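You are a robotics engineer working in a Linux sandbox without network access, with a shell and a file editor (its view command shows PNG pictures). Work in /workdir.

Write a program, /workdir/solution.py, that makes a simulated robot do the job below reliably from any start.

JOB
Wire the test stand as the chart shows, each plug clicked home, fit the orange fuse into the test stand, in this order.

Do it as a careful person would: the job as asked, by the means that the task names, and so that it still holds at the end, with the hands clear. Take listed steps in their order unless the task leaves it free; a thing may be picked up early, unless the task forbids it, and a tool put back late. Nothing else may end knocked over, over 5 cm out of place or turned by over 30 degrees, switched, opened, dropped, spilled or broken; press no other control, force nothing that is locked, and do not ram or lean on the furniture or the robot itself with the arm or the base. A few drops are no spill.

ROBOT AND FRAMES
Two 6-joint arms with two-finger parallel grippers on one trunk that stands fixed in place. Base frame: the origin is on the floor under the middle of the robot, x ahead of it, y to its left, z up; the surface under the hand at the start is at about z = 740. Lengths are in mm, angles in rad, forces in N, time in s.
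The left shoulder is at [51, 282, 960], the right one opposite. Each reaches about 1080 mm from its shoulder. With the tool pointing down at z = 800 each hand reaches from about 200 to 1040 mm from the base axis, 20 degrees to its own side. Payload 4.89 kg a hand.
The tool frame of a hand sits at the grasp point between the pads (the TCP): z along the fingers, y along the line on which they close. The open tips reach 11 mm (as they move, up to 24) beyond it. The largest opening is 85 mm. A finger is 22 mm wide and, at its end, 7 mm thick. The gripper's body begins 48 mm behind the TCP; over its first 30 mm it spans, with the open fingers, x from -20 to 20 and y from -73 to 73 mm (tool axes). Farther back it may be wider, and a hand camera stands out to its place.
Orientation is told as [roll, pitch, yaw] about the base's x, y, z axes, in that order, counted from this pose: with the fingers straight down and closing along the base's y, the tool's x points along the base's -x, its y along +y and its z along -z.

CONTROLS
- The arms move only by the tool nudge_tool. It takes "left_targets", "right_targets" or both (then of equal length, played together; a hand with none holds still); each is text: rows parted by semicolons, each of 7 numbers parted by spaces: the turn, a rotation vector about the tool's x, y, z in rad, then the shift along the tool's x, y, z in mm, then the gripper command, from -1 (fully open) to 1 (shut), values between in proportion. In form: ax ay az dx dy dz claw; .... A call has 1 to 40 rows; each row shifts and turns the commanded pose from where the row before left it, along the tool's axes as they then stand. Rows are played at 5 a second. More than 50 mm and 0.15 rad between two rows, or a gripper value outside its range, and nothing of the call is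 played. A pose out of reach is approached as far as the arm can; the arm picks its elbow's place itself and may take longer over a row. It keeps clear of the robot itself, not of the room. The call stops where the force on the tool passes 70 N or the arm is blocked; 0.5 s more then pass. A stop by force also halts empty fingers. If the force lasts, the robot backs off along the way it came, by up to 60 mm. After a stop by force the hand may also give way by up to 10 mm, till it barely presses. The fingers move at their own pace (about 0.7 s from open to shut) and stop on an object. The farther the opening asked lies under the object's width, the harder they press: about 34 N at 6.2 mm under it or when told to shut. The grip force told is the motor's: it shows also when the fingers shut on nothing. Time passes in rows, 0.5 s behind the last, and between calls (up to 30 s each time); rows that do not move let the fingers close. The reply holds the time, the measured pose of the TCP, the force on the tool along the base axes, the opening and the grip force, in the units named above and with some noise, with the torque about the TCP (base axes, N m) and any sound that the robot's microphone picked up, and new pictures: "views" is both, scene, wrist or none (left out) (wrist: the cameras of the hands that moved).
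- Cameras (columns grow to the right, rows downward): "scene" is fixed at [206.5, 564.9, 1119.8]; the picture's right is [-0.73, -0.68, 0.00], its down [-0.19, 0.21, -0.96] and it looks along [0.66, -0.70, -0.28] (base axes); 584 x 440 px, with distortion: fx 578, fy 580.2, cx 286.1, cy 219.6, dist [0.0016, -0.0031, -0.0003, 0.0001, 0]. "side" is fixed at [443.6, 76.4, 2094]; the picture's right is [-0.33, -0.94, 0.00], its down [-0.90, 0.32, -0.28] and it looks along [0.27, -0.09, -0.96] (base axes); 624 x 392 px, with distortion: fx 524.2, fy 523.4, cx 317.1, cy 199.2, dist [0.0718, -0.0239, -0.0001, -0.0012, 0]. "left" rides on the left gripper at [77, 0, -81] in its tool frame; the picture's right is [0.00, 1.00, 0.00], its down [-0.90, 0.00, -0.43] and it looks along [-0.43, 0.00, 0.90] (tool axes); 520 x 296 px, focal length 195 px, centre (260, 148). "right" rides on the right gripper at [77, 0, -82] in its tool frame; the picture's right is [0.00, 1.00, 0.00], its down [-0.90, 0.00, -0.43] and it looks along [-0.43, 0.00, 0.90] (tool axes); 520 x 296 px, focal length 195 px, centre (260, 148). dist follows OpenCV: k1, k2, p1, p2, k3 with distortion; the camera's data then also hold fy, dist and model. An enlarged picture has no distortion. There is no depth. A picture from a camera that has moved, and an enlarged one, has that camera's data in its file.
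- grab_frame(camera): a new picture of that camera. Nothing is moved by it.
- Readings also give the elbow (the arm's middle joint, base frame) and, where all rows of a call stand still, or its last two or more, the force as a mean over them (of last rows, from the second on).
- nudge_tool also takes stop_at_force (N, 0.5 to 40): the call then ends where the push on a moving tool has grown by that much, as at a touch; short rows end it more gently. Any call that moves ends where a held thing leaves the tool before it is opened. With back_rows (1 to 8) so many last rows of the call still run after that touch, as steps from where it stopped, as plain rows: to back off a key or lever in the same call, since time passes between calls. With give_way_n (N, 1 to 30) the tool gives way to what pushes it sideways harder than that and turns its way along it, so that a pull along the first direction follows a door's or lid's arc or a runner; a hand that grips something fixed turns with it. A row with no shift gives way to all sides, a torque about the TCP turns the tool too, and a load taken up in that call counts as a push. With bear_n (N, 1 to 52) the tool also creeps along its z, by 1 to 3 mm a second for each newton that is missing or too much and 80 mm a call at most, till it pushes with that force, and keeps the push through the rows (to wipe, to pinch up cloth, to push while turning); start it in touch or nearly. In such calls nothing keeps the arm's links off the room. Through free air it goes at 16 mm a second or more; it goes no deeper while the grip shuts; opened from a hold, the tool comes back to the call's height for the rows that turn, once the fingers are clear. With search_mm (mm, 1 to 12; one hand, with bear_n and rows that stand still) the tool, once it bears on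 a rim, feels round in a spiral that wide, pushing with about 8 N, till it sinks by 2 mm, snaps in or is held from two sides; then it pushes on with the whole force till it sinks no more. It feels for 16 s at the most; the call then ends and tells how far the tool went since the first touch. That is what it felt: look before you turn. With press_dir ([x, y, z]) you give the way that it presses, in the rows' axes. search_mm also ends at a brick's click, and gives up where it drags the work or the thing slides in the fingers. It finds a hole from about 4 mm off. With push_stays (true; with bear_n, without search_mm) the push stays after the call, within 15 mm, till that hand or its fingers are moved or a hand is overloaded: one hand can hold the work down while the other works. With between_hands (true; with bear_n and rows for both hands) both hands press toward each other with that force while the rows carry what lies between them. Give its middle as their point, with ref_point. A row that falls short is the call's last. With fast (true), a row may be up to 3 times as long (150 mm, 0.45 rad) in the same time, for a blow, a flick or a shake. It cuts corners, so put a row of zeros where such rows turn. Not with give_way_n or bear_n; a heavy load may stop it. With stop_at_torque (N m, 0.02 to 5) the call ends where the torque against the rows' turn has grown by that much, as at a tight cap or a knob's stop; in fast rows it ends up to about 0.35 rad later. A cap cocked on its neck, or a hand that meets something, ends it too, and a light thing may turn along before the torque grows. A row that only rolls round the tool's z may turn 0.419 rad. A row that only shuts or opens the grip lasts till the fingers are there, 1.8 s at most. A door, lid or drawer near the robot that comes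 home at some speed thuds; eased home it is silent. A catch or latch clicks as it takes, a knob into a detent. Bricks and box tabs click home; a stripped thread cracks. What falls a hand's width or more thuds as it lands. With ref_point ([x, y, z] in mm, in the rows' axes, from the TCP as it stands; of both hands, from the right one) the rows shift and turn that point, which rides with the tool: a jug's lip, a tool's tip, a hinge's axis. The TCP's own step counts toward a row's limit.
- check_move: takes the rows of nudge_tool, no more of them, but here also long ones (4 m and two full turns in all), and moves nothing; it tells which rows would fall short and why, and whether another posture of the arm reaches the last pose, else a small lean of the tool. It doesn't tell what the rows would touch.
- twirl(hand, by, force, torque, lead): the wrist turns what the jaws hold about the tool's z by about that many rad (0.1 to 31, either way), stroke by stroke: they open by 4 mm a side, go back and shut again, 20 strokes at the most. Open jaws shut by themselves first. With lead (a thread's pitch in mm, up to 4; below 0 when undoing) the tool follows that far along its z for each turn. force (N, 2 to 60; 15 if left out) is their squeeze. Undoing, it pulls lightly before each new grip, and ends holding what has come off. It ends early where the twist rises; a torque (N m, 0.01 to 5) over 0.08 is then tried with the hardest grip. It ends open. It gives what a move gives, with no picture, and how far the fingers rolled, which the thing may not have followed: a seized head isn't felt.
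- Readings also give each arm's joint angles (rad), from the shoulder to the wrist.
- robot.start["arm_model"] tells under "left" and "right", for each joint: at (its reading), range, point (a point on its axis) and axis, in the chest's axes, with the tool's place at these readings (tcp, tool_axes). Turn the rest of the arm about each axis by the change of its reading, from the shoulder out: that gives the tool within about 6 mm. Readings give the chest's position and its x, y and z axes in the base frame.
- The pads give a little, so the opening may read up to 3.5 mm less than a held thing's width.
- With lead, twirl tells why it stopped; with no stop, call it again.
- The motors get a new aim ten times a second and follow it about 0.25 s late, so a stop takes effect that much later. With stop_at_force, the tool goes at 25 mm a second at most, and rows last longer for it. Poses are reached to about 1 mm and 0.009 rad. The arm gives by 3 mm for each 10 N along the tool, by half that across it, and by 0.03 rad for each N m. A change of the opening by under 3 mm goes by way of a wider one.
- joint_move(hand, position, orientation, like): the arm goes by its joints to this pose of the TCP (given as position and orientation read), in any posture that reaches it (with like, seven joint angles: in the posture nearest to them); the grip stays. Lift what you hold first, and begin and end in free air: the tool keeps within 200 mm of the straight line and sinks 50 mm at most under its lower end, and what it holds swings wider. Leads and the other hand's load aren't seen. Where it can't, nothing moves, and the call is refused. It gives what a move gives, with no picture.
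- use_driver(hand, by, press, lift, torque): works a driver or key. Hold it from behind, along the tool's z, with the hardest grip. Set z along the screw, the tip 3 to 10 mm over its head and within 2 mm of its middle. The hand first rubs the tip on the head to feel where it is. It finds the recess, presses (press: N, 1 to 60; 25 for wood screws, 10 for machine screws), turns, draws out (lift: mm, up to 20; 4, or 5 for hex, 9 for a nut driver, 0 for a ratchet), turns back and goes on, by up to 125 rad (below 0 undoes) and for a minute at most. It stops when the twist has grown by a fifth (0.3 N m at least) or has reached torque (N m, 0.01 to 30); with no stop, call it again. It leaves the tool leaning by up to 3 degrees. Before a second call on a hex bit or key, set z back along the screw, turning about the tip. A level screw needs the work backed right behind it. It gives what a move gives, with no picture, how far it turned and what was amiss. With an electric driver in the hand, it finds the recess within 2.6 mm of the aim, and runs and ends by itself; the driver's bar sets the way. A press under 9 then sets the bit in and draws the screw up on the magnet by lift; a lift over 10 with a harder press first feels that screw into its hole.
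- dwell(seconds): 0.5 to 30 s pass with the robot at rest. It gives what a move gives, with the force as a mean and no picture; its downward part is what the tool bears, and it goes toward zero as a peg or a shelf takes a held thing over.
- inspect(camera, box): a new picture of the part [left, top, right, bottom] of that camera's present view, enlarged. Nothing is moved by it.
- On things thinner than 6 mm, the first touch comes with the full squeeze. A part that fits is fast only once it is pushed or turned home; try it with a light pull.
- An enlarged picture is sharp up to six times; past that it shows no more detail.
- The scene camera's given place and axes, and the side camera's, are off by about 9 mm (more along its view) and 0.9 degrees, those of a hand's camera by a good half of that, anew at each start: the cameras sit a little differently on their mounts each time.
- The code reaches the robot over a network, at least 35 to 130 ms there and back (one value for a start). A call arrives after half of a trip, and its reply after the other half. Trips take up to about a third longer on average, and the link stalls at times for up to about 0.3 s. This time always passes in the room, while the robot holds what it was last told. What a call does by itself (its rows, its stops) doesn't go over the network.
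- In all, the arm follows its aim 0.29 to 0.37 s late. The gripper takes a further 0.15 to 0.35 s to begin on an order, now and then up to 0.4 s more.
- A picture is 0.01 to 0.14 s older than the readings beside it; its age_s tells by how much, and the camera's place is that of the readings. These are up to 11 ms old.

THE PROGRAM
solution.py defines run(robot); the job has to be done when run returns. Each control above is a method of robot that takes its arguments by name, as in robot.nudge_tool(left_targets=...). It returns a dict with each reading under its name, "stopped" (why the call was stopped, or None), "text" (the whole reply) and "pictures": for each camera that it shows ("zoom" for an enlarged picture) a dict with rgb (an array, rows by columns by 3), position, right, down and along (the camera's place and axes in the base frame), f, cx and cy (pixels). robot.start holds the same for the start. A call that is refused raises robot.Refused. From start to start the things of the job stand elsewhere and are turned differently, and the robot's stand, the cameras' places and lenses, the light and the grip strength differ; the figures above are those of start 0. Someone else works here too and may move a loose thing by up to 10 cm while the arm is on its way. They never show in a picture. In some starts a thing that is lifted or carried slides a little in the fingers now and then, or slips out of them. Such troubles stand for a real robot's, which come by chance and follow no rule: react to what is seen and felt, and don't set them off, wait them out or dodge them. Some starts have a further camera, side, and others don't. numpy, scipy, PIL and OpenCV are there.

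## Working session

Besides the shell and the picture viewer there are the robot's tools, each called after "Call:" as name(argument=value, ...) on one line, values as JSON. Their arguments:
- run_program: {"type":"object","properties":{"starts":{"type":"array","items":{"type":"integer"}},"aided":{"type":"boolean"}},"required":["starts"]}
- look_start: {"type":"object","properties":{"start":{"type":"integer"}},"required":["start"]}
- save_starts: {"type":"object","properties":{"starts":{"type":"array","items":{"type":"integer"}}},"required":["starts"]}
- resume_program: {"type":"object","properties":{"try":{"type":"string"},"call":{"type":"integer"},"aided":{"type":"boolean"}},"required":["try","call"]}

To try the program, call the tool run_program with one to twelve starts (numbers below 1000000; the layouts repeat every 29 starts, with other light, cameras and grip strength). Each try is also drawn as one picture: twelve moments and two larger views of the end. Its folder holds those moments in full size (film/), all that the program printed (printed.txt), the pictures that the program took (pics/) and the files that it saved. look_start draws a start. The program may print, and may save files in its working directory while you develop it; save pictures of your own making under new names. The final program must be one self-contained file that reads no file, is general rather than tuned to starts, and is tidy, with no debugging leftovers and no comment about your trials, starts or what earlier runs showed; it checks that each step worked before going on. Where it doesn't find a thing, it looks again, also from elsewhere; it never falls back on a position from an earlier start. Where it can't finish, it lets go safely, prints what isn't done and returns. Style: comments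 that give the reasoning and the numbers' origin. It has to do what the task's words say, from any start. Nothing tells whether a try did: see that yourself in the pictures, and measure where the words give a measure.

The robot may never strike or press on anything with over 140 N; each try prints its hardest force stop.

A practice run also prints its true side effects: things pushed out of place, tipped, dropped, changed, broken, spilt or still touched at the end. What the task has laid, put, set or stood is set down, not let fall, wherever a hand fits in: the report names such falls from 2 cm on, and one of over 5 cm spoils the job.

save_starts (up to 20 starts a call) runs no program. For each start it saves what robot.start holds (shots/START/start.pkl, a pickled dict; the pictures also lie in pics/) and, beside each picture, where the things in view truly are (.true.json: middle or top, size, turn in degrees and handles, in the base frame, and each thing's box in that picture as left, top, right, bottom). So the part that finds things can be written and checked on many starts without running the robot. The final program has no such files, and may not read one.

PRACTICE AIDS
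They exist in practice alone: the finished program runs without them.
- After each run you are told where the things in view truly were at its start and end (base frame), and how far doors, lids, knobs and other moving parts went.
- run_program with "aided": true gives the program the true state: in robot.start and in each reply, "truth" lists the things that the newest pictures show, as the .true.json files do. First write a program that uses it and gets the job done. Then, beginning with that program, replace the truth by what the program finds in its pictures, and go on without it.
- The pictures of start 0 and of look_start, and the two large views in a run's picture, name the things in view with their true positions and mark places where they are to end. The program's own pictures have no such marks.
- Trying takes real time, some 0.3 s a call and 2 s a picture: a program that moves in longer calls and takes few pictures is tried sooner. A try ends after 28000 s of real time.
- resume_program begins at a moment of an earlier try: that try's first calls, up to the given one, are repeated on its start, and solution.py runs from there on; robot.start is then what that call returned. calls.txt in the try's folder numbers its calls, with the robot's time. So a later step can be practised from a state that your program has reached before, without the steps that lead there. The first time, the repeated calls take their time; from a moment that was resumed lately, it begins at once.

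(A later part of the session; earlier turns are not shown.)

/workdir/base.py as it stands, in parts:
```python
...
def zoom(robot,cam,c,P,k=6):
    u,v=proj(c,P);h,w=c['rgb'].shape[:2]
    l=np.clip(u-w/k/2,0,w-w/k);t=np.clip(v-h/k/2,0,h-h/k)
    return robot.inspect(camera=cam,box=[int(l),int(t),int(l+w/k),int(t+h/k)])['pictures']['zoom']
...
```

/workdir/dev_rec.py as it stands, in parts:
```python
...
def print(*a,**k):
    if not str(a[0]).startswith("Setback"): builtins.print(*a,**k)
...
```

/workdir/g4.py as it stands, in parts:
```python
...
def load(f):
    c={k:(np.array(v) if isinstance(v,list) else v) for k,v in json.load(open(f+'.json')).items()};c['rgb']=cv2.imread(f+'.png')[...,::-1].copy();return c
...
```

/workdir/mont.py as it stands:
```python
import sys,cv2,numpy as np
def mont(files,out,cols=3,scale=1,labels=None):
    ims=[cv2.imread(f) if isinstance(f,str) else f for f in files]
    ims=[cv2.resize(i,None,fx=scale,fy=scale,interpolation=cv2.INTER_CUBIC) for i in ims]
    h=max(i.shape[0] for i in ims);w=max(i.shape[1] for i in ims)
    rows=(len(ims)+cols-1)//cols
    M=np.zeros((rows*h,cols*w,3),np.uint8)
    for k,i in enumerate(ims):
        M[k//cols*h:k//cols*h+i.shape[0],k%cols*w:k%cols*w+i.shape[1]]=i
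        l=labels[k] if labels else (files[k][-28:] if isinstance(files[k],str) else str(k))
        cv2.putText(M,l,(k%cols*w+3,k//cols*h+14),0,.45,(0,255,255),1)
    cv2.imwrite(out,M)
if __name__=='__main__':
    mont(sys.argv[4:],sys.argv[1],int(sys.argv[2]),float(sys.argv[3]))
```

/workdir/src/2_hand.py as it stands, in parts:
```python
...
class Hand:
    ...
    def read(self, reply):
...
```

Call:
run_program(starts=[141,142,143,144,145,146,147,148,149,150,151,152])

```text
start 141: the program ran to its end; ended at 717 s after 330 calls; force stops 0; side effects: none; picture: runs/038_start141/film.png
truly, at the start (base frame, mm): red patch lead middle [796.0, -49.0, 743.0]; red patch plug middle [731.0, 42.0, 746.0], turned 26.0 degrees; red patch plug middle [792.0, 62.0, 746.0], turned -166.0 degrees; blue patch lead middle [767.0, 140.0, 744.0]; blue patch plug middle [754.0, 252.0, 746.0], turned -1.0 degrees; blue patch plug middle [794.0, 249.0, 746.0], turned 176.0 degrees; yellow patch lead middle [765.0, -341.0, 743.0]; yellow patch plug middle [762.0, -233.0, 746.0], turned 149.0 degrees; yellow patch plug middle [801.0, -239.0, 746.0], turned 163.0 degrees; test stand middle [904.0, -82.0, 790.0], turned -89.0 degrees; orange fuse middle [814.0, 76.0, 745.0], turned -40.0 degrees
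truly, at the end (base frame, mm): red patch lead middle [730.0, 7.0, 767.0]; red patch plug middle [830.0, -78.0, 782.0], turned 90.0 degrees; red patch plug middle [826.0, 76.0, 782.0], turned 94.0 degrees; blue patch lead middle [724.0, -74.0, 776.0]; blue patch plug middle [833.0, -120.0, 782.0], turned 94.0 degrees; blue patch plug middle [831.0, -22.0, 782.0], turned 92.0 degrees; yellow patch lead middle [728.0, -191.0, 763.0]; yellow patch plug middle [832.0, -162.0, 782.0], turned -55.0 degrees; yellow patch plug middle [833.0, -222.0, 782.0], turned 93.0 degrees; test stand middle [904.0, -82.0, 790.0], turned -89.0 degrees

start 142: the program ran to its end; ended at 627 s after 294 calls; force stops 0; side effects: none; picture: runs/038_start142/film.png
truly, at the start (base frame, mm): red patch lead middle [790.0, -185.0, 743.0]; red patch plug middle [726.0, -97.0, 746.0], turned 27.0 degrees; red patch plug middle [762.0, -79.0, 746.0], turned -157.0 degrees; blue patch lead middle [777.0, 155.0, 743.0]; blue patch plug middle [712.0, 244.0, 746.0], turned -155.0 degrees; blue patch plug middle [747.0, 262.0, 746.0], turned -152.0 degrees; yellow patch lead middle [796.0, -394.0, 743.0]; yellow patch plug middle [742.0, -300.0, 746.0], turned 20.0 degrees; yellow patch plug middle [780.0, -287.0, 746.0], turned -162.0 degrees; test stand middle [900.0, -55.0, 790.0], turned -86.0 degrees
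truly, at the end (base frame, mm): red patch lead middle [720.0, 16.0, 762.0]; red patch plug middle [815.0, 99.0, 782.0], turned 31.0 degrees; red patch plug middle [826.0, -54.0, 782.0], turned 91.0 degrees; blue patch lead middle [722.0, -55.0, 769.0]; blue patch plug middle [831.0, -96.0, 782.0], turned 98.0 degrees; blue patch plug middle [825.0, 1.0, 782.0], turned 95.0 degrees; yellow patch lead middle [730.0, -173.0, 763.0]; yellow patch plug middle [832.0, -138.0, 782.0], turned 76.0 degrees; yellow patch plug middle [837.0, -198.0, 782.0], turned 94.0 degrees; test stand middle [901.0, -55.0, 790.0], turned -86.0 degrees

start 143: the program ran to its end; ended at 781 s after 366 calls; force stops 0; side effects: none; picture: runs/038_start143/film.png
truly, at the start (base frame, mm): red patch lead middle [777.0, -212.0, 743.0]; red patch plug middle [740.0, -107.0, 746.0], turned -178.0 degrees; red patch plug middle [780.0, -104.0, 746.0], turned 20.0 degrees; blue patch lead middle [779.0, 117.0, 743.0]; blue patch plug middle [752.0, 224.0, 746.0], turned 5.0 degrees; blue patch plug middle [792.0, 226.0, 746.0], turned -178.0 degrees; yellow patch lead middle [713.0, -354.0, 743.0]; yellow patch plug middle [706.0, -245.0, 746.0], turned 3.0 degrees; yellow patch plug middle [745.0, -251.0, 746.0], turned -6.0 degrees; test stand middle [900.0, -31.0, 790.0], turned -94.0 degrees; fuse board middle [907.0, 268.0, 748.0], turned -90.0 degrees; orange fuse middle [936.0, 327.0, 747.0], turned 13.0 degrees
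truly, at the end (base frame, mm): red patch lead middle [733.0, 65.0, 762.0]; red patch plug middle [838.0, 134.0, 782.0], turned -49.0 degrees; red patch plug middle [827.0, -20.0, 782.0], turned 85.0 degrees; blue patch lead middle [724.0, -5.0, 767.0]; blue patch plug middle [826.0, -62.0, 782.0], turned -100.0 degrees; blue patch plug middle [833.0, 36.0, 782.0], turned 87.0 degrees; yellow patch lead middle [714.0, -122.0, 762.0]; yellow patch plug middle [820.0, -103.0, 782.0], turned 47.0 degrees; yellow patch plug middle [816.0, -163.0, 782.0], turned 85.0 degrees; test stand middle [900.0, -31.0, 790.0], turned -94.0 degrees

start 144: the program ran to its end; ended at 649 s after 303 calls; force stops 0; side effects: none; picture: runs/038_start144/film.png
truly, at the start (base frame, mm): red patch lead middle [742.0, -37.0, 743.0]; red patch plug middle [742.0, 72.0, 746.0], turned 165.0 degrees; red patch plug middle [782.0, 65.0, 746.0], turned -6.0 degrees; blue patch lead middle [769.0, 206.0, 743.0]; blue patch plug middle [715.0, 302.0, 746.0], turned 24.0 degrees; blue patch plug middle [753.0, 315.0, 746.0], turned -163.0 degrees; yellow patch lead middle [730.0, -333.0, 743.0]; yellow patch plug middle [710.0, -226.0, 746.0], turned 157.0 degrees; yellow patch plug middle [750.0, -226.0, 746.0], turned 172.0 degrees; test stand middle [885.0, 14.0, 790.0], turned -91.0 degrees
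truly, at the end (base frame, mm): red patch lead middle [712.0, 99.0, 762.0]; red patch plug middle [813.0, 175.0, 782.0], turned 52.0 degrees; red patch plug middle [811.0, 21.0, 782.0], turned 87.0 degrees; blue patch lead middle [708.0, 28.0, 766.0]; blue patch plug middle [813.0, -21.0, 782.0], turned -99.0 degrees; blue patch plug middle [814.0, 77.0, 782.0], turned 90.0 degrees; yellow patch lead middle [706.0, -89.0, 762.0]; yellow patch plug middle [810.0, -63.0, 782.0], turned -82.0 degrees; yellow patch plug middle [809.0, -123.0, 782.0], turned 84.0 degrees; test stand middle [885.0, 14.0, 790.0], turned -91.0 degrees

start 145: the program ran to its end; ended at 607 s after 301 calls; force stops 0; side effects: none; picture: runs/038_start145/film.png
truly, at the start (base frame, mm): red patch lead middle [750.0, -165.0, 743.0]; red patch plug middle [764.0, -57.0, 746.0], turned 158.0 degrees; red patch plug middle [802.0, -69.0, 746.0], turned -13.0 degrees; blue patch lead middle [791.0, 89.0, 743.0]; blue patch plug middle [747.0, 190.0, 746.0], turned 18.0 degrees; blue patch plug middle [786.0, 199.0, 746.0], turned -169.0 degrees; yellow patch lead middle [817.0, -361.0, 743.0]; yellow patch plug middle [765.0, -266.0, 746.0], turned 180.0 degrees; yellow patch plug middle [803.0, -253.0, 746.0], turned -171.0 degrees; test stand middle [916.0, -76.0, 790.0], turned -90.0 degrees
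truly, at the end (base frame, mm): red patch lead middle [741.0, 6.0, 762.0]; red patch plug middle [841.0, 84.0, 782.0], turned -39.0 degrees; red patch plug middle [842.0, -70.0, 782.0], turned 88.0 degrees; blue patch lead middle [738.0, -64.0, 767.0]; blue patch plug middle [844.0, -112.0, 782.0], turned -96.0 degrees; blue patch plug middle [844.0, -14.0, 782.0], turned 95.0 degrees; yellow patch lead middle [738.0, -181.0, 763.0]; yellow patch plug middle [842.0, -154.0, 782.0], turned -152.0 degrees; yellow patch plug middle [842.0, -214.0, 781.0], turned 82.0 degrees; test stand middle [916.0, -76.0, 790.0], turned -90.0 degrees

start 146: the program ran to its end; ended at 755 s after 339 calls; force stops 0; side effects: none; picture: runs/038_start146/film.png
truly, at the start (base frame, mm): red patch lead middle [806.0, -51.0, 743.0]; red patch plug middle [760.0, 47.0, 746.0], turned -164.0 degrees; red patch plug middle [798.0, 59.0, 746.0], turned -161.0 degrees; blue patch lead middle [796.0, 168.0, 743.0]; blue patch plug middle [768.0, 275.0, 746.0], turned 6.0 degrees; blue patch plug middle [808.0, 278.0, 746.0], turned -177.0 degrees; yellow patch lead middle [796.0, -405.0, 743.0]; yellow patch plug middle [762.0, -301.0, 746.0], turned 166.0 degrees; yellow patch plug middle [801.0, -296.0, 746.0], turned 180.0 degrees; test stand middle [896.0, -35.0, 790.0], turned -91.0 degrees
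truly, at the end (base frame, mm): red patch lead middle [735.0, 54.0, 765.0]; red patch plug middle [820.0, -27.0, 782.0], turned 87.0 degrees; red patch plug middle [823.0, 126.0, 782.0], turned 32.0 degrees; blue patch lead middle [717.0, -20.0, 767.0]; blue patch plug middle [823.0, -69.0, 782.0], turned -93.0 degrees; blue patch plug middle [824.0, 28.0, 782.0], turned 90.0 degrees; yellow patch lead middle [715.0, -137.0, 763.0]; yellow patch plug middle [820.0, -111.0, 782.0], turned -82.0 degrees; yellow patch plug middle [819.0, -171.0, 782.0], turned 90.0 degrees; test stand middle [895.0, -34.0, 790.0], turned -91.0 degrees

start 147: the program ran to its end; ended at 654 s after 311 calls; force stops 0; side effects: none; picture: runs/038_start147/film.png
truly, at the start (base frame, mm): red patch lead middle [718.0, -61.0, 743.0]; red patch plug middle [730.0, 47.0, 746.0], turned 159.0 degrees; red patch plug middle [768.0, 35.0, 746.0], turned -12.0 degrees; blue patch lead middle [762.0, 134.0, 743.0]; blue patch plug middle [731.0, 240.0, 746.0], turned 26.0 degrees; blue patch plug middle [771.0, 244.0, 746.0], turned -177.0 degrees; yellow patch lead middle [728.0, -356.0, 743.0]; yellow patch plug middle [718.0, -248.0, 746.0], turned 152.0 degrees; yellow patch plug middle [758.0, -252.0, 746.0], turned 166.0 degrees; test stand middle [903.0, -88.0, 790.0], turned -92.0 degrees; orange fuse middle [683.0, 205.0, 745.0], turned -78.0 degrees
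truly, at the end (base frame, mm): red patch lead middle [732.0, 1.0, 762.0]; red patch plug middle [835.0, 75.0, 782.0], turned -89.0 degrees; red patch plug middle [829.0, -79.0, 782.0], turned -83.0 degrees; blue patch lead middle [725.0, -69.0, 769.0]; blue patch plug middle [830.0, -121.0, 782.0], turned -115.0 degrees; blue patch plug middle [833.0, -23.0, 782.0], turned 88.0 degrees; yellow patch lead middle [721.0, -186.0, 763.0]; yellow patch plug middle [826.0, -163.0, 782.0], turned -99.0 degrees; yellow patch plug middle [824.0, -223.0, 782.0], turned 86.0 degrees; test stand middle [903.0, -88.0, 790.0], turned -92.0 degrees

start 148: the program ran to its end; ended at 919 s after 437 calls; force stops 0; side effects: none; picture: runs/038_start148/film.png
truly, at the start (base frame, mm): red patch lead middle [744.0, -224.0, 743.0]; red patch plug middle [736.0, -115.0, 746.0], turned -3.0 degrees; red patch plug middle [776.0, -120.0, 746.0], turned 170.0 degrees; blue patch lead middle [824.0, 53.0, 743.0]; blue patch plug middle [778.0, 153.0, 746.0], turned -166.0 degrees; blue patch plug middle [817.0, 164.0, 746.0], turned -163.0 degrees; yellow patch lead middle [811.0, -432.0, 743.0]; yellow patch plug middle [733.0, -356.0, 746.0], turned 38.0 degrees; yellow patch plug middle [766.0, -333.0, 746.0], turned -147.0 degrees; test stand middle [916.0, -163.0, 790.0], turned -91.0 degrees
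truly, at the end (base frame, mm): red patch lead middle [770.0, -93.0, 766.0]; red patch plug middle [842.0, -154.0, 782.0], turned -89.0 degrees; red patch plug middle [846.0, -1.0, 782.0], turned -84.0 degrees; blue patch lead middle [745.0, -161.0, 771.0]; blue patch plug middle [845.0, -99.0, 782.0], turned -92.0 degrees; blue patch plug middle [843.0, -197.0, 782.0], turned -91.0 degrees; yellow patch lead middle [735.0, -262.0, 762.0]; yellow patch plug middle [840.0, -239.0, 782.0], turned -58.0 degrees; yellow patch plug middle [838.0, -298.0, 781.0], turned 77.0 degrees; test stand middle [916.0, -162.0, 790.0], turned -91.0 degrees
Setback: the blue lead caught on something.
Setback: the orange fuse did not snap home.
Setback: the orange fuse did not snap home.

start 149: the program ran to its end; ended at 625 s after 308 calls; force stops 0; side effects: none; picture: runs/038_start149/film.png
truly, at the start (base frame, mm): red patch lead middle [729.0, -109.0, 743.0]; red patch plug middle [742.0, -1.0, 746.0], turned 158.0 degrees; red patch plug middle [780.0, -13.0, 746.0], turned -13.0 degrees; blue patch lead middle [803.0, 244.0, 743.0]; blue patch plug middle [750.0, 341.0, 746.0], turned 24.0 degrees; blue patch plug middle [788.0, 353.0, 746.0], turned -164.0 degrees; yellow patch lead middle [722.0, -307.0, 743.0]; yellow patch plug middle [748.0, -202.0, 746.0], turned 137.0 degrees; yellow patch plug middle [784.0, -218.0, 746.0], turned 147.0 degrees; test stand middle [901.0, -35.0, 790.0], turned -92.0 degrees; orange fuse middle [741.0, 50.0, 745.0], turned 96.0 degrees
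truly, at the end (base frame, mm): red patch lead middle [730.0, 56.0, 762.0]; red patch plug middle [833.0, 128.0, 782.0], turned 71.0 degrees; red patch plug middle [827.0, -26.0, 782.0], turned 85.0 degrees; blue patch lead middle [724.0, -16.0, 767.0]; blue patch plug middle [828.0, -68.0, 782.0], turned -109.0 degrees; blue patch plug middle [831.0, 30.0, 782.0], turned 88.0 degrees; yellow patch lead middle [718.0, -133.0, 762.0]; yellow patch plug middle [824.0, -110.0, 782.0], turned 68.0 degrees; yellow patch plug middle [821.0, -170.0, 782.0], turned 83.0 degrees; test stand middle [901.0, -35.0, 790.0], turned -92.0 degrees

start 150: the program ran to its end; ended at 631 s after 297 calls; force stops 0; side effects: none; picture: runs/038_start150/film.png
truly, at the start (base frame, mm): red patch lead middle [696.0, -30.0, 743.0]; red patch plug middle [720.0, 77.0, 746.0], turned 153.0 degrees; red patch plug middle [756.0, 61.0, 746.0], turned -18.0 degrees; blue patch lead middle [730.0, 246.0, 743.0]; blue patch plug middle [776.0, 346.0, 746.0], turned -30.0 degrees; blue patch plug middle [809.0, 323.0, 746.0], turned 143.0 degrees; yellow patch lead middle [781.0, -284.0, 743.0]; yellow patch plug middle [747.0, -181.0, 746.0], turned 165.0 degrees; yellow patch plug middle [786.0, -176.0, 746.0], turned 180.0 degrees; test stand middle [904.0, 8.0, 790.0], turned -95.0 degrees
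truly, at the end (base frame, mm): red patch lead middle [738.0, 108.0, 762.0]; red patch plug middle [844.0, 174.0, 782.0], turned 80.0 degrees; red patch plug middle [831.0, 21.0, 782.0], turned 83.0 degrees; blue patch lead middle [728.0, 36.0, 768.0]; blue patch plug middle [829.0, -21.0, 782.0], turned -115.0 degrees; blue patch plug middle [838.0, 76.0, 782.0], turned 86.0 degrees; yellow patch lead middle [717.0, -82.0, 763.0]; yellow patch plug middle [823.0, -63.0, 782.0], turned -80.0 degrees; yellow patch plug middle [818.0, -123.0, 782.0], turned 93.0 degrees; test stand middle [904.0, 8.0, 790.0], turned -95.0 degrees

start 151: the program ran to its end; ended at 736 s after 340 calls; force stops 0; side effects: none; picture: runs/038_start151/film.png
truly, at the start (base frame, mm): red patch lead middle [817.0, -199.0, 743.0]; red patch plug middle [755.0, -110.0, 746.0], turned -155.0 degrees; red patch plug middle [791.0, -93.0, 746.0], turned 26.0 degrees; blue patch lead middle [762.0, 146.0, 743.0]; blue patch plug middle [763.0, 257.0, 746.0], turned -5.0 degrees; blue patch plug middle [802.0, 250.0, 746.0], turned 167.0 degrees; yellow patch lead middle [817.0, -403.0, 743.0]; yellow patch plug middle [757.0, -312.0, 746.0], turned 25.0 degrees; yellow patch plug middle [795.0, -297.0, 746.0], turned -160.0 degrees; test stand middle [921.0, -77.0, 790.0], turned -90.0 degrees; orange fuse middle [859.0, 195.0, 745.0], turned 143.0 degrees; fuse board middle [898.0, 254.0, 748.0], turned -114.0 degrees
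truly, at the end (base frame, mm): red patch lead middle [759.0, 9.0, 773.0]; red patch plug middle [845.0, -71.0, 782.0], turned 91.0 degrees; red patch plug middle [846.0, 82.0, 782.0], turned 90.0 degrees; blue patch lead middle [741.0, -67.0, 788.0]; blue patch plug middle [849.0, -113.0, 782.0], turned -92.0 degrees; blue patch plug middle [848.0, -16.0, 782.0], turned 90.0 degrees; yellow patch lead middle [743.0, -183.0, 763.0]; yellow patch plug middle [847.0, -155.0, 782.0], turned -27.0 degrees; yellow patch plug middle [847.0, -215.0, 782.0], turned 90.0 degrees; test stand middle [921.0, -77.0, 790.0], turned -90.0 degrees

start 152: the program ran to its end; ended at 683 s after 333 calls; force stops 0; side effects: none; picture: runs/038_start152/film.png
truly, at the start (base frame, mm): red patch lead middle [688.0, -206.0, 743.0]; red patch plug middle [736.0, -108.0, 746.0], turned 139.0 degrees; red patch plug middle [768.0, -132.0, 746.0], turned -32.0 degrees; blue patch lead middle [732.0, 17.0, 743.0]; blue patch plug middle [755.0, 125.0, 746.0], turned -17.0 degrees; blue patch plug middle [792.0, 110.0, 746.0], turned 156.0 degrees; yellow patch lead middle [800.0, -461.0, 743.0]; yellow patch plug middle [732.0, -376.0, 746.0], turned -174.0 degrees; yellow patch plug middle [767.0, -357.0, 746.0], turned -160.0 degrees; test stand middle [898.0, -146.0, 790.0], turned -88.0 degrees
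truly, at the end (base frame, mm): red patch lead middle [721.0, -69.0, 762.0]; red patch plug middle [818.0, 12.0, 782.0], turned 65.0 degrees; red patch plug middle [824.0, -142.0, 782.0], turned 88.0 degrees; blue patch lead middle [720.0, -139.0, 768.0]; blue patch plug middle [827.0, -184.0, 782.0], turned -149.0 degrees; blue patch plug middle [824.0, -86.0, 782.0], turned 92.0 degrees; yellow patch lead middle [723.0, -256.0, 763.0]; yellow patch plug middle [827.0, -226.0, 782.0], turned 78.0 degrees; yellow patch plug middle [829.0, -286.0, 782.0], turned 91.0 degrees; test stand middle [898.0, -146.0, 790.0], turned -88.0 degrees
```

```bash
cd /workdir; cat ends2.py; cat fb.py; python3 fb.py 038; cat runs/038_start148/printed.txt; ls runs/038_start148 runs/038_start148/pics | head -30
```

```text
import glob,sys,os,cv2
from mont import mont
ims=[];lab=[]
for run in sorted(glob.glob(f'runs/{sys.argv[1]}_start*')):
    z=sorted(glob.glob(run+'/pics/*zoom.png'),key=lambda f:int(os.path.basename(f).split('_')[0]))[-1]
    f=sorted(glob.glob(run+'/film/*.png'))[-1]
    ims+= [cv2.resize(cv2.imread(f),(394,296)),cv2.rotate(cv2.resize(cv2.imread(z),(520,296))[:,63:457],cv2.ROTATE_180)];lab+=[run[5:],'']
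mont(ims,'v/m.png',4,1,lab)
"fuse board shift between first and last film frames"
import json,numpy as np,cv2,glob,sys
def locate(f,c):
    im=cv2.imread(f);x0=(im[200].sum(1)>0).nonzero()[0][0];s=440/400
    big=cv2.resize(im,None,fx=3,fy=3,interpolation=cv2.INTER_CUBIC).astype(np.float32)
    b,g,r=cv2.split(big);tab=(r+b<1.7*g)&(g>25);gain=np.array([0.85,1,0.69])/np.median(big[tab]/g[tab,None],0);big=(big*gain).astype(np.float32)
    h,sat,v=cv2.split(cv2.cvtColor(big,cv2.COLOR_BGR2HSV))
    V,U=np.mgrid[:big.shape[0],:big.shape[1]];u=(U/3-x0)*s;vv=V/3*s
    ray=np.array(c['along'])+np.array(c['right'])*((u-c['cx'])/c['f'])[...,None]+np.array(c['down'])*((vv-c['cy'])/c['fy'])[...,None]
    P=np.array(c['position'])+ray*((754-c['position'][2])/ray[...,2])[...,None]
    m=(np.abs((h-347+180)%360-180)<10)&(sat>0.2)&(sat<0.5)&(v>40)&(P[...,0]>600)&(P[...,0]<1060)&(P[...,1]>60)&(P[...,1]<600)&(ray[...,2]<0)
    m=cv2.morphologyEx(m.astype(np.uint8),cv2.MORPH_OPEN,np.ones((7,7)))
    n,l,st,_=cv2.connectedComponentsWithStats(m)
    if n<2: return None
    k=1+st[1:,4].argmax();m=l==k
    top=m&(v>0.8*np.percentile(v[m],85))
    p=P[top][:,:2];e=np.linalg.eigh(np.cov(p.T))[1][:,1]
    return p.mean(0),np.degrees(np.arctan2(e[1],e[0])),st[k,4]
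for pat in sys.argv[1:]:
  for run in sorted(glob.glob(f'runs/{pat}_start*')):
    fs=sorted(glob.glob(run+'/film/*.png'))
    if not fs or int(fs[-1].split('_')[-1][:-5])<400: continue
    js=glob.glob(run+'/pics/000_scene.json')
    if not js: continue
    c=json.load(open(js[0]))
    a=locate(fs[0],c);b=locate(fs[-1],c)
    n=int(run.split('start')[1])
    if a is None or b is None: print(run,n%29,'unseen');continue
    d=np.linalg.norm(a[0]-b[0]);t=(b[1]-a[1]+90)%180-90
    if d>6 or abs(t)>8: print(run,'layout',n%29,a[0].round(),round(d),round(t),a[2],b[2])
Setback: the blue lead caught on something.
Setback: the orange fuse did not snap home.
Setback: the orange fuse did not snap home.
runs/038_start148:
calls.txt
film
film.png
pics
printed.txt
solution.py

runs/038_start148/pics:
000_left.json
000_left.png
000_right.json
000_right.png
000_scene.json
000_scene.png
000_side.json
000_side.png
005_zoom.json
005_zoom.png
006_zoom.json
006_zoom.png
007_zoom.json
007_zoom.png
011_zoom.json
011_zoom.png
013_zoom.json
013_zoom.png
016_zoom.json
016_zoom.png
018_zoom.json
```

```bash
cd /workdir && python3 - <<'E'
s=open('ends2.py').read()
s=s.replace("""    z=sorted(glob.glob(run+'/pics/*zoom.png'),key=lambda f:int(os.path.basename(f).split('_')[0]))[-1]
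""","""    import json
    zs=sorted(glob.glob(run+'/pics/*zoom.png'),key=lambda f:int(os.path.basename(f).split('_')[0]))
    z=[f for f in zs if json.load(open(f[:-3]+'json'))['f']>620][-1]
""")
open('ends2.py','w').write(s)
E
python3 ends2.py 038; python3 -c "
import cv2;print(cv2.imread('/workdir/v/m.png').shape)"
```

```text
(1776, 1576, 3)
```

View /workdir/v/m.png

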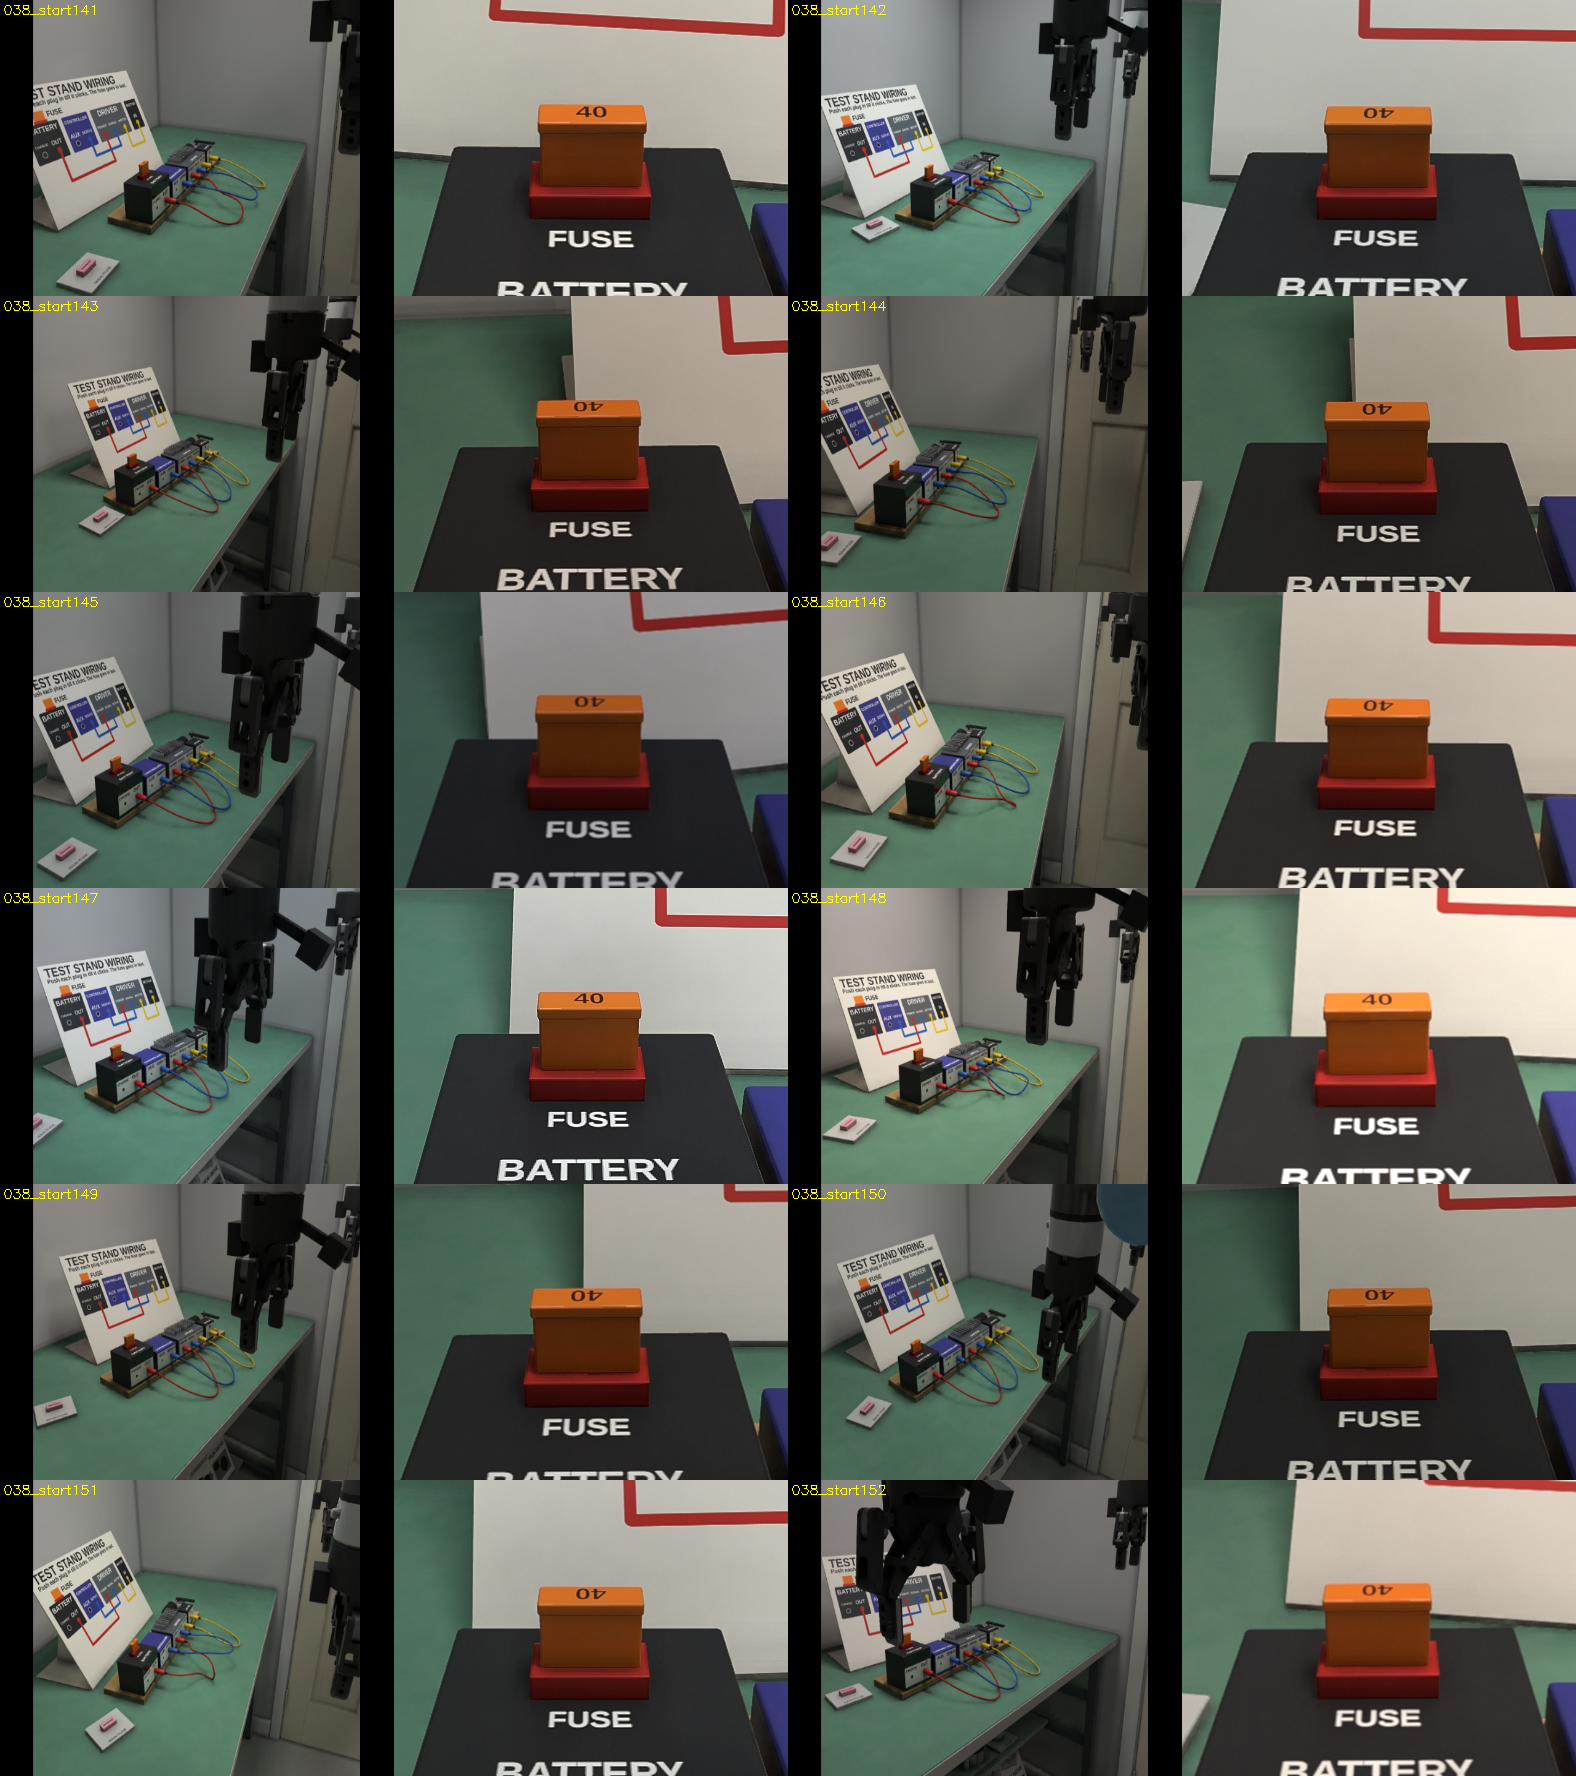

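```bash
cd /workdir && cat zz.py; tail -150 runs/038_start148/calls.txt | cut -c1-150 | awk 'NR%1==0' | head -150 | cut -c1-110
```

```text
import glob,sys,os,cv2,json
from mont import mont
run=sys.argv[1];a,b=int(sys.argv[2]),int(sys.argv[3])
lo,hi=(float(sys.argv[4]),float(sys.argv[5])) if len(sys.argv)>4 else (0,9)
fs=sorted(glob.glob(run+'/pics/*zoom.png'),key=lambda f:int(os.path.basename(f).split('_')[0]))
ims=[];lab=[]
for k,f in enumerate(fs):
    j=json.load(open(f[:-3]+'json'))
    z=j.get('f',j.get('fx',0))/195
    if a<=k<b and lo<=z<=hi: ims.append(cv2.imread(f));lab.append(f'{k} z{z:.1f}')
print(len(fs),len(ims));mont(ims,'v/m.png',5,0.62,lab)
288 633.8 s nudge_tool
289 633.8 s inspect
290 638.9 s nudge_tool
291 639.0 s inspect
292 641.6 s nudge_tool
293 643.7 s nudge_tool
294 644.9 s nudge_tool
295 648.9 s nudge_tool
296 650.2 s nudge_tool
297 651.8 s nudge_tool
298 653.0 s nudge_tool
299 654.2 s nudge_tool
300 655.5 s nudge_tool
301 658.7 s nudge_tool
302 659.5 s nudge_tool
303 660.8 s nudge_tool
304 662.0 s nudge_tool
305 665.0 s nudge_tool
306 669.9 s nudge_tool
307 669.9 s inspect
308 672.4 s nudge_tool
309 672.4 s inspect
310 676.3 s nudge_tool
311 681.3 s nudge_tool
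312 681.4 s inspect
313 683.6 s nudge_tool
314 683.7 s inspect
315 686.1 s nudge_tool
316 686.2 s inspect
317 688.5 s nudge_tool
318 688.5 s inspect
319 690.8 s nudge_tool
320 690.8 s inspect
321 693.9 s nudge_tool
322 697.5 s nudge_tool
323 697.5 s inspect
324 700.2 s nudge_tool
325 700.2 s inspect
326 703.1 s nudge_tool
327 703.1 s inspect
328 705.8 s nudge_tool
329 705.8 s inspect
330 708.5 s nudge_tool
331 708.5 s inspect
332 712.5 s nudge_tool
333 712.6 s inspect
334 716.8 s nudge_tool
335 716.9 s inspect
336 719.5 s nudge_tool
337 719.6 s inspect
338 722.2 s nudge_tool
339 722.2 s inspect
340 727.8 s nudge_tool
341 727.9 s inspect
342 730.5 s nudge_tool
343 732.4 s nudge_tool
344 734.2 s nudge_tool
345 739.1 s nudge_tool
346 739.9 s nudge_tool
347 741.5 s nudge_tool
348 743.8 s nudge_tool
349 752.2 s nudge_tool
350 753.7 s nudge_tool
351 755.5 s nudge_tool
352 757.1 s nudge_tool
353 758.4 s nudge_tool
354 763.0 s nudge_tool
355 764.5 s nudge_tool
356 767.0 s nudge_tool
357 768.3 s nudge_tool
358 769.7 s nudge_tool
359 773.9 s nudge_tool
360 774.0 s inspect
361 776.6 s nudge_tool
362 776.6 s inspect
363 779.5 s nudge_tool
364 779.5 s inspect
365 782.2 s nudge_tool
366 782.2 s inspect
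367 784.9 s nudge_tool
368 784.9 s inspect
369 789.2 s nudge_tool
370 789.2 s inspect
371 793.7 s nudge_tool
372 793.8 s inspect
373 796.4 s nudge_tool
374 796.5 s inspect
375 799.1 s nudge_tool
376 799.1 s inspect
377 804.2 s nudge_tool
378 804.3 s inspect
379 807.0 s nudge_tool
380 808.8 s nudge_tool
381 810.8 s nudge_tool
382 815.8 s nudge_tool
383 816.9 s nudge_tool
384 818.5 s nudge_tool
385 819.7 s nudge_tool
386 820.9 s nudge_tool
387 822.2 s nudge_tool
388 824.8 s nudge_tool
389 831.2 s nudge_tool
390 832.6 s nudge_tool
391 834.3 s nudge_tool
392 835.9 s nudge_tool
393 837.1 s nudge_tool
394 841.8 s nudge_tool
395 843.3 s nudge_tool
396 845.6 s nudge_tool
397 846.9 s nudge_tool
398 848.1 s nudge_tool
399 852.3 s nudge_tool
400 852.4 s inspect
401 855.0 s nudge_tool
402 855.0 s inspect
403 857.9 s nudge_tool
404 858.0 s inspect
405 860.6 s nudge_tool
406 860.6 s inspect
407 863.3 s nudge_tool
408 863.3 s inspect
409 867.1 s nudge_tool
410 867.1 s inspect
411 871.2 s nudge_tool
412 871.2 s inspect
413 873.9 s nudge_tool
414 873.9 s inspect
415 876.6 s nudge_tool
416 876.6 s inspect
417 882.2 s nudge_tool
418 882.2 s inspect
419 884.9 s nudge_tool
420 886.8 s nudge_tool
421 888.6 s nudge_tool
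422 893.7 s nudge_tool
423 894.6 s nudge_tool
424 896.2 s nudge_tool
425 897.4 s nudge_tool
426 900.2 s nudge_tool
427 902.5 s nudge_tool
428 903.3 s nudge_tool
429 905.0 s nudge_tool
430 906.2 s nudge_tool
431 909.0 s nudge_tool
432 909.1 s inspect
433 912.3 s nudge_tool
434 912.4 s inspect
435 914.8 s nudge_tool
436 914.9 s inspect
437 918.6 s nudge_tool
```

```bash
cd /workdir && python3 - <<'E'
import glob,os,cv2
from mont import mont
run='runs/038_start148'
fs=sorted(glob.glob(run+'/pics/*zoom.png'),key=lambda f:int(os.path.basename(f).split('_')[0]))
fs=[f for f in fs if 333<=int(os.path.basename(f).split('_')[0])<=433]
mont([cv2.imread(f) for f in fs],'v/m.png',5,0.62,[os.path.basename(f) for f in fs])
E
```

```text
(no output)
```

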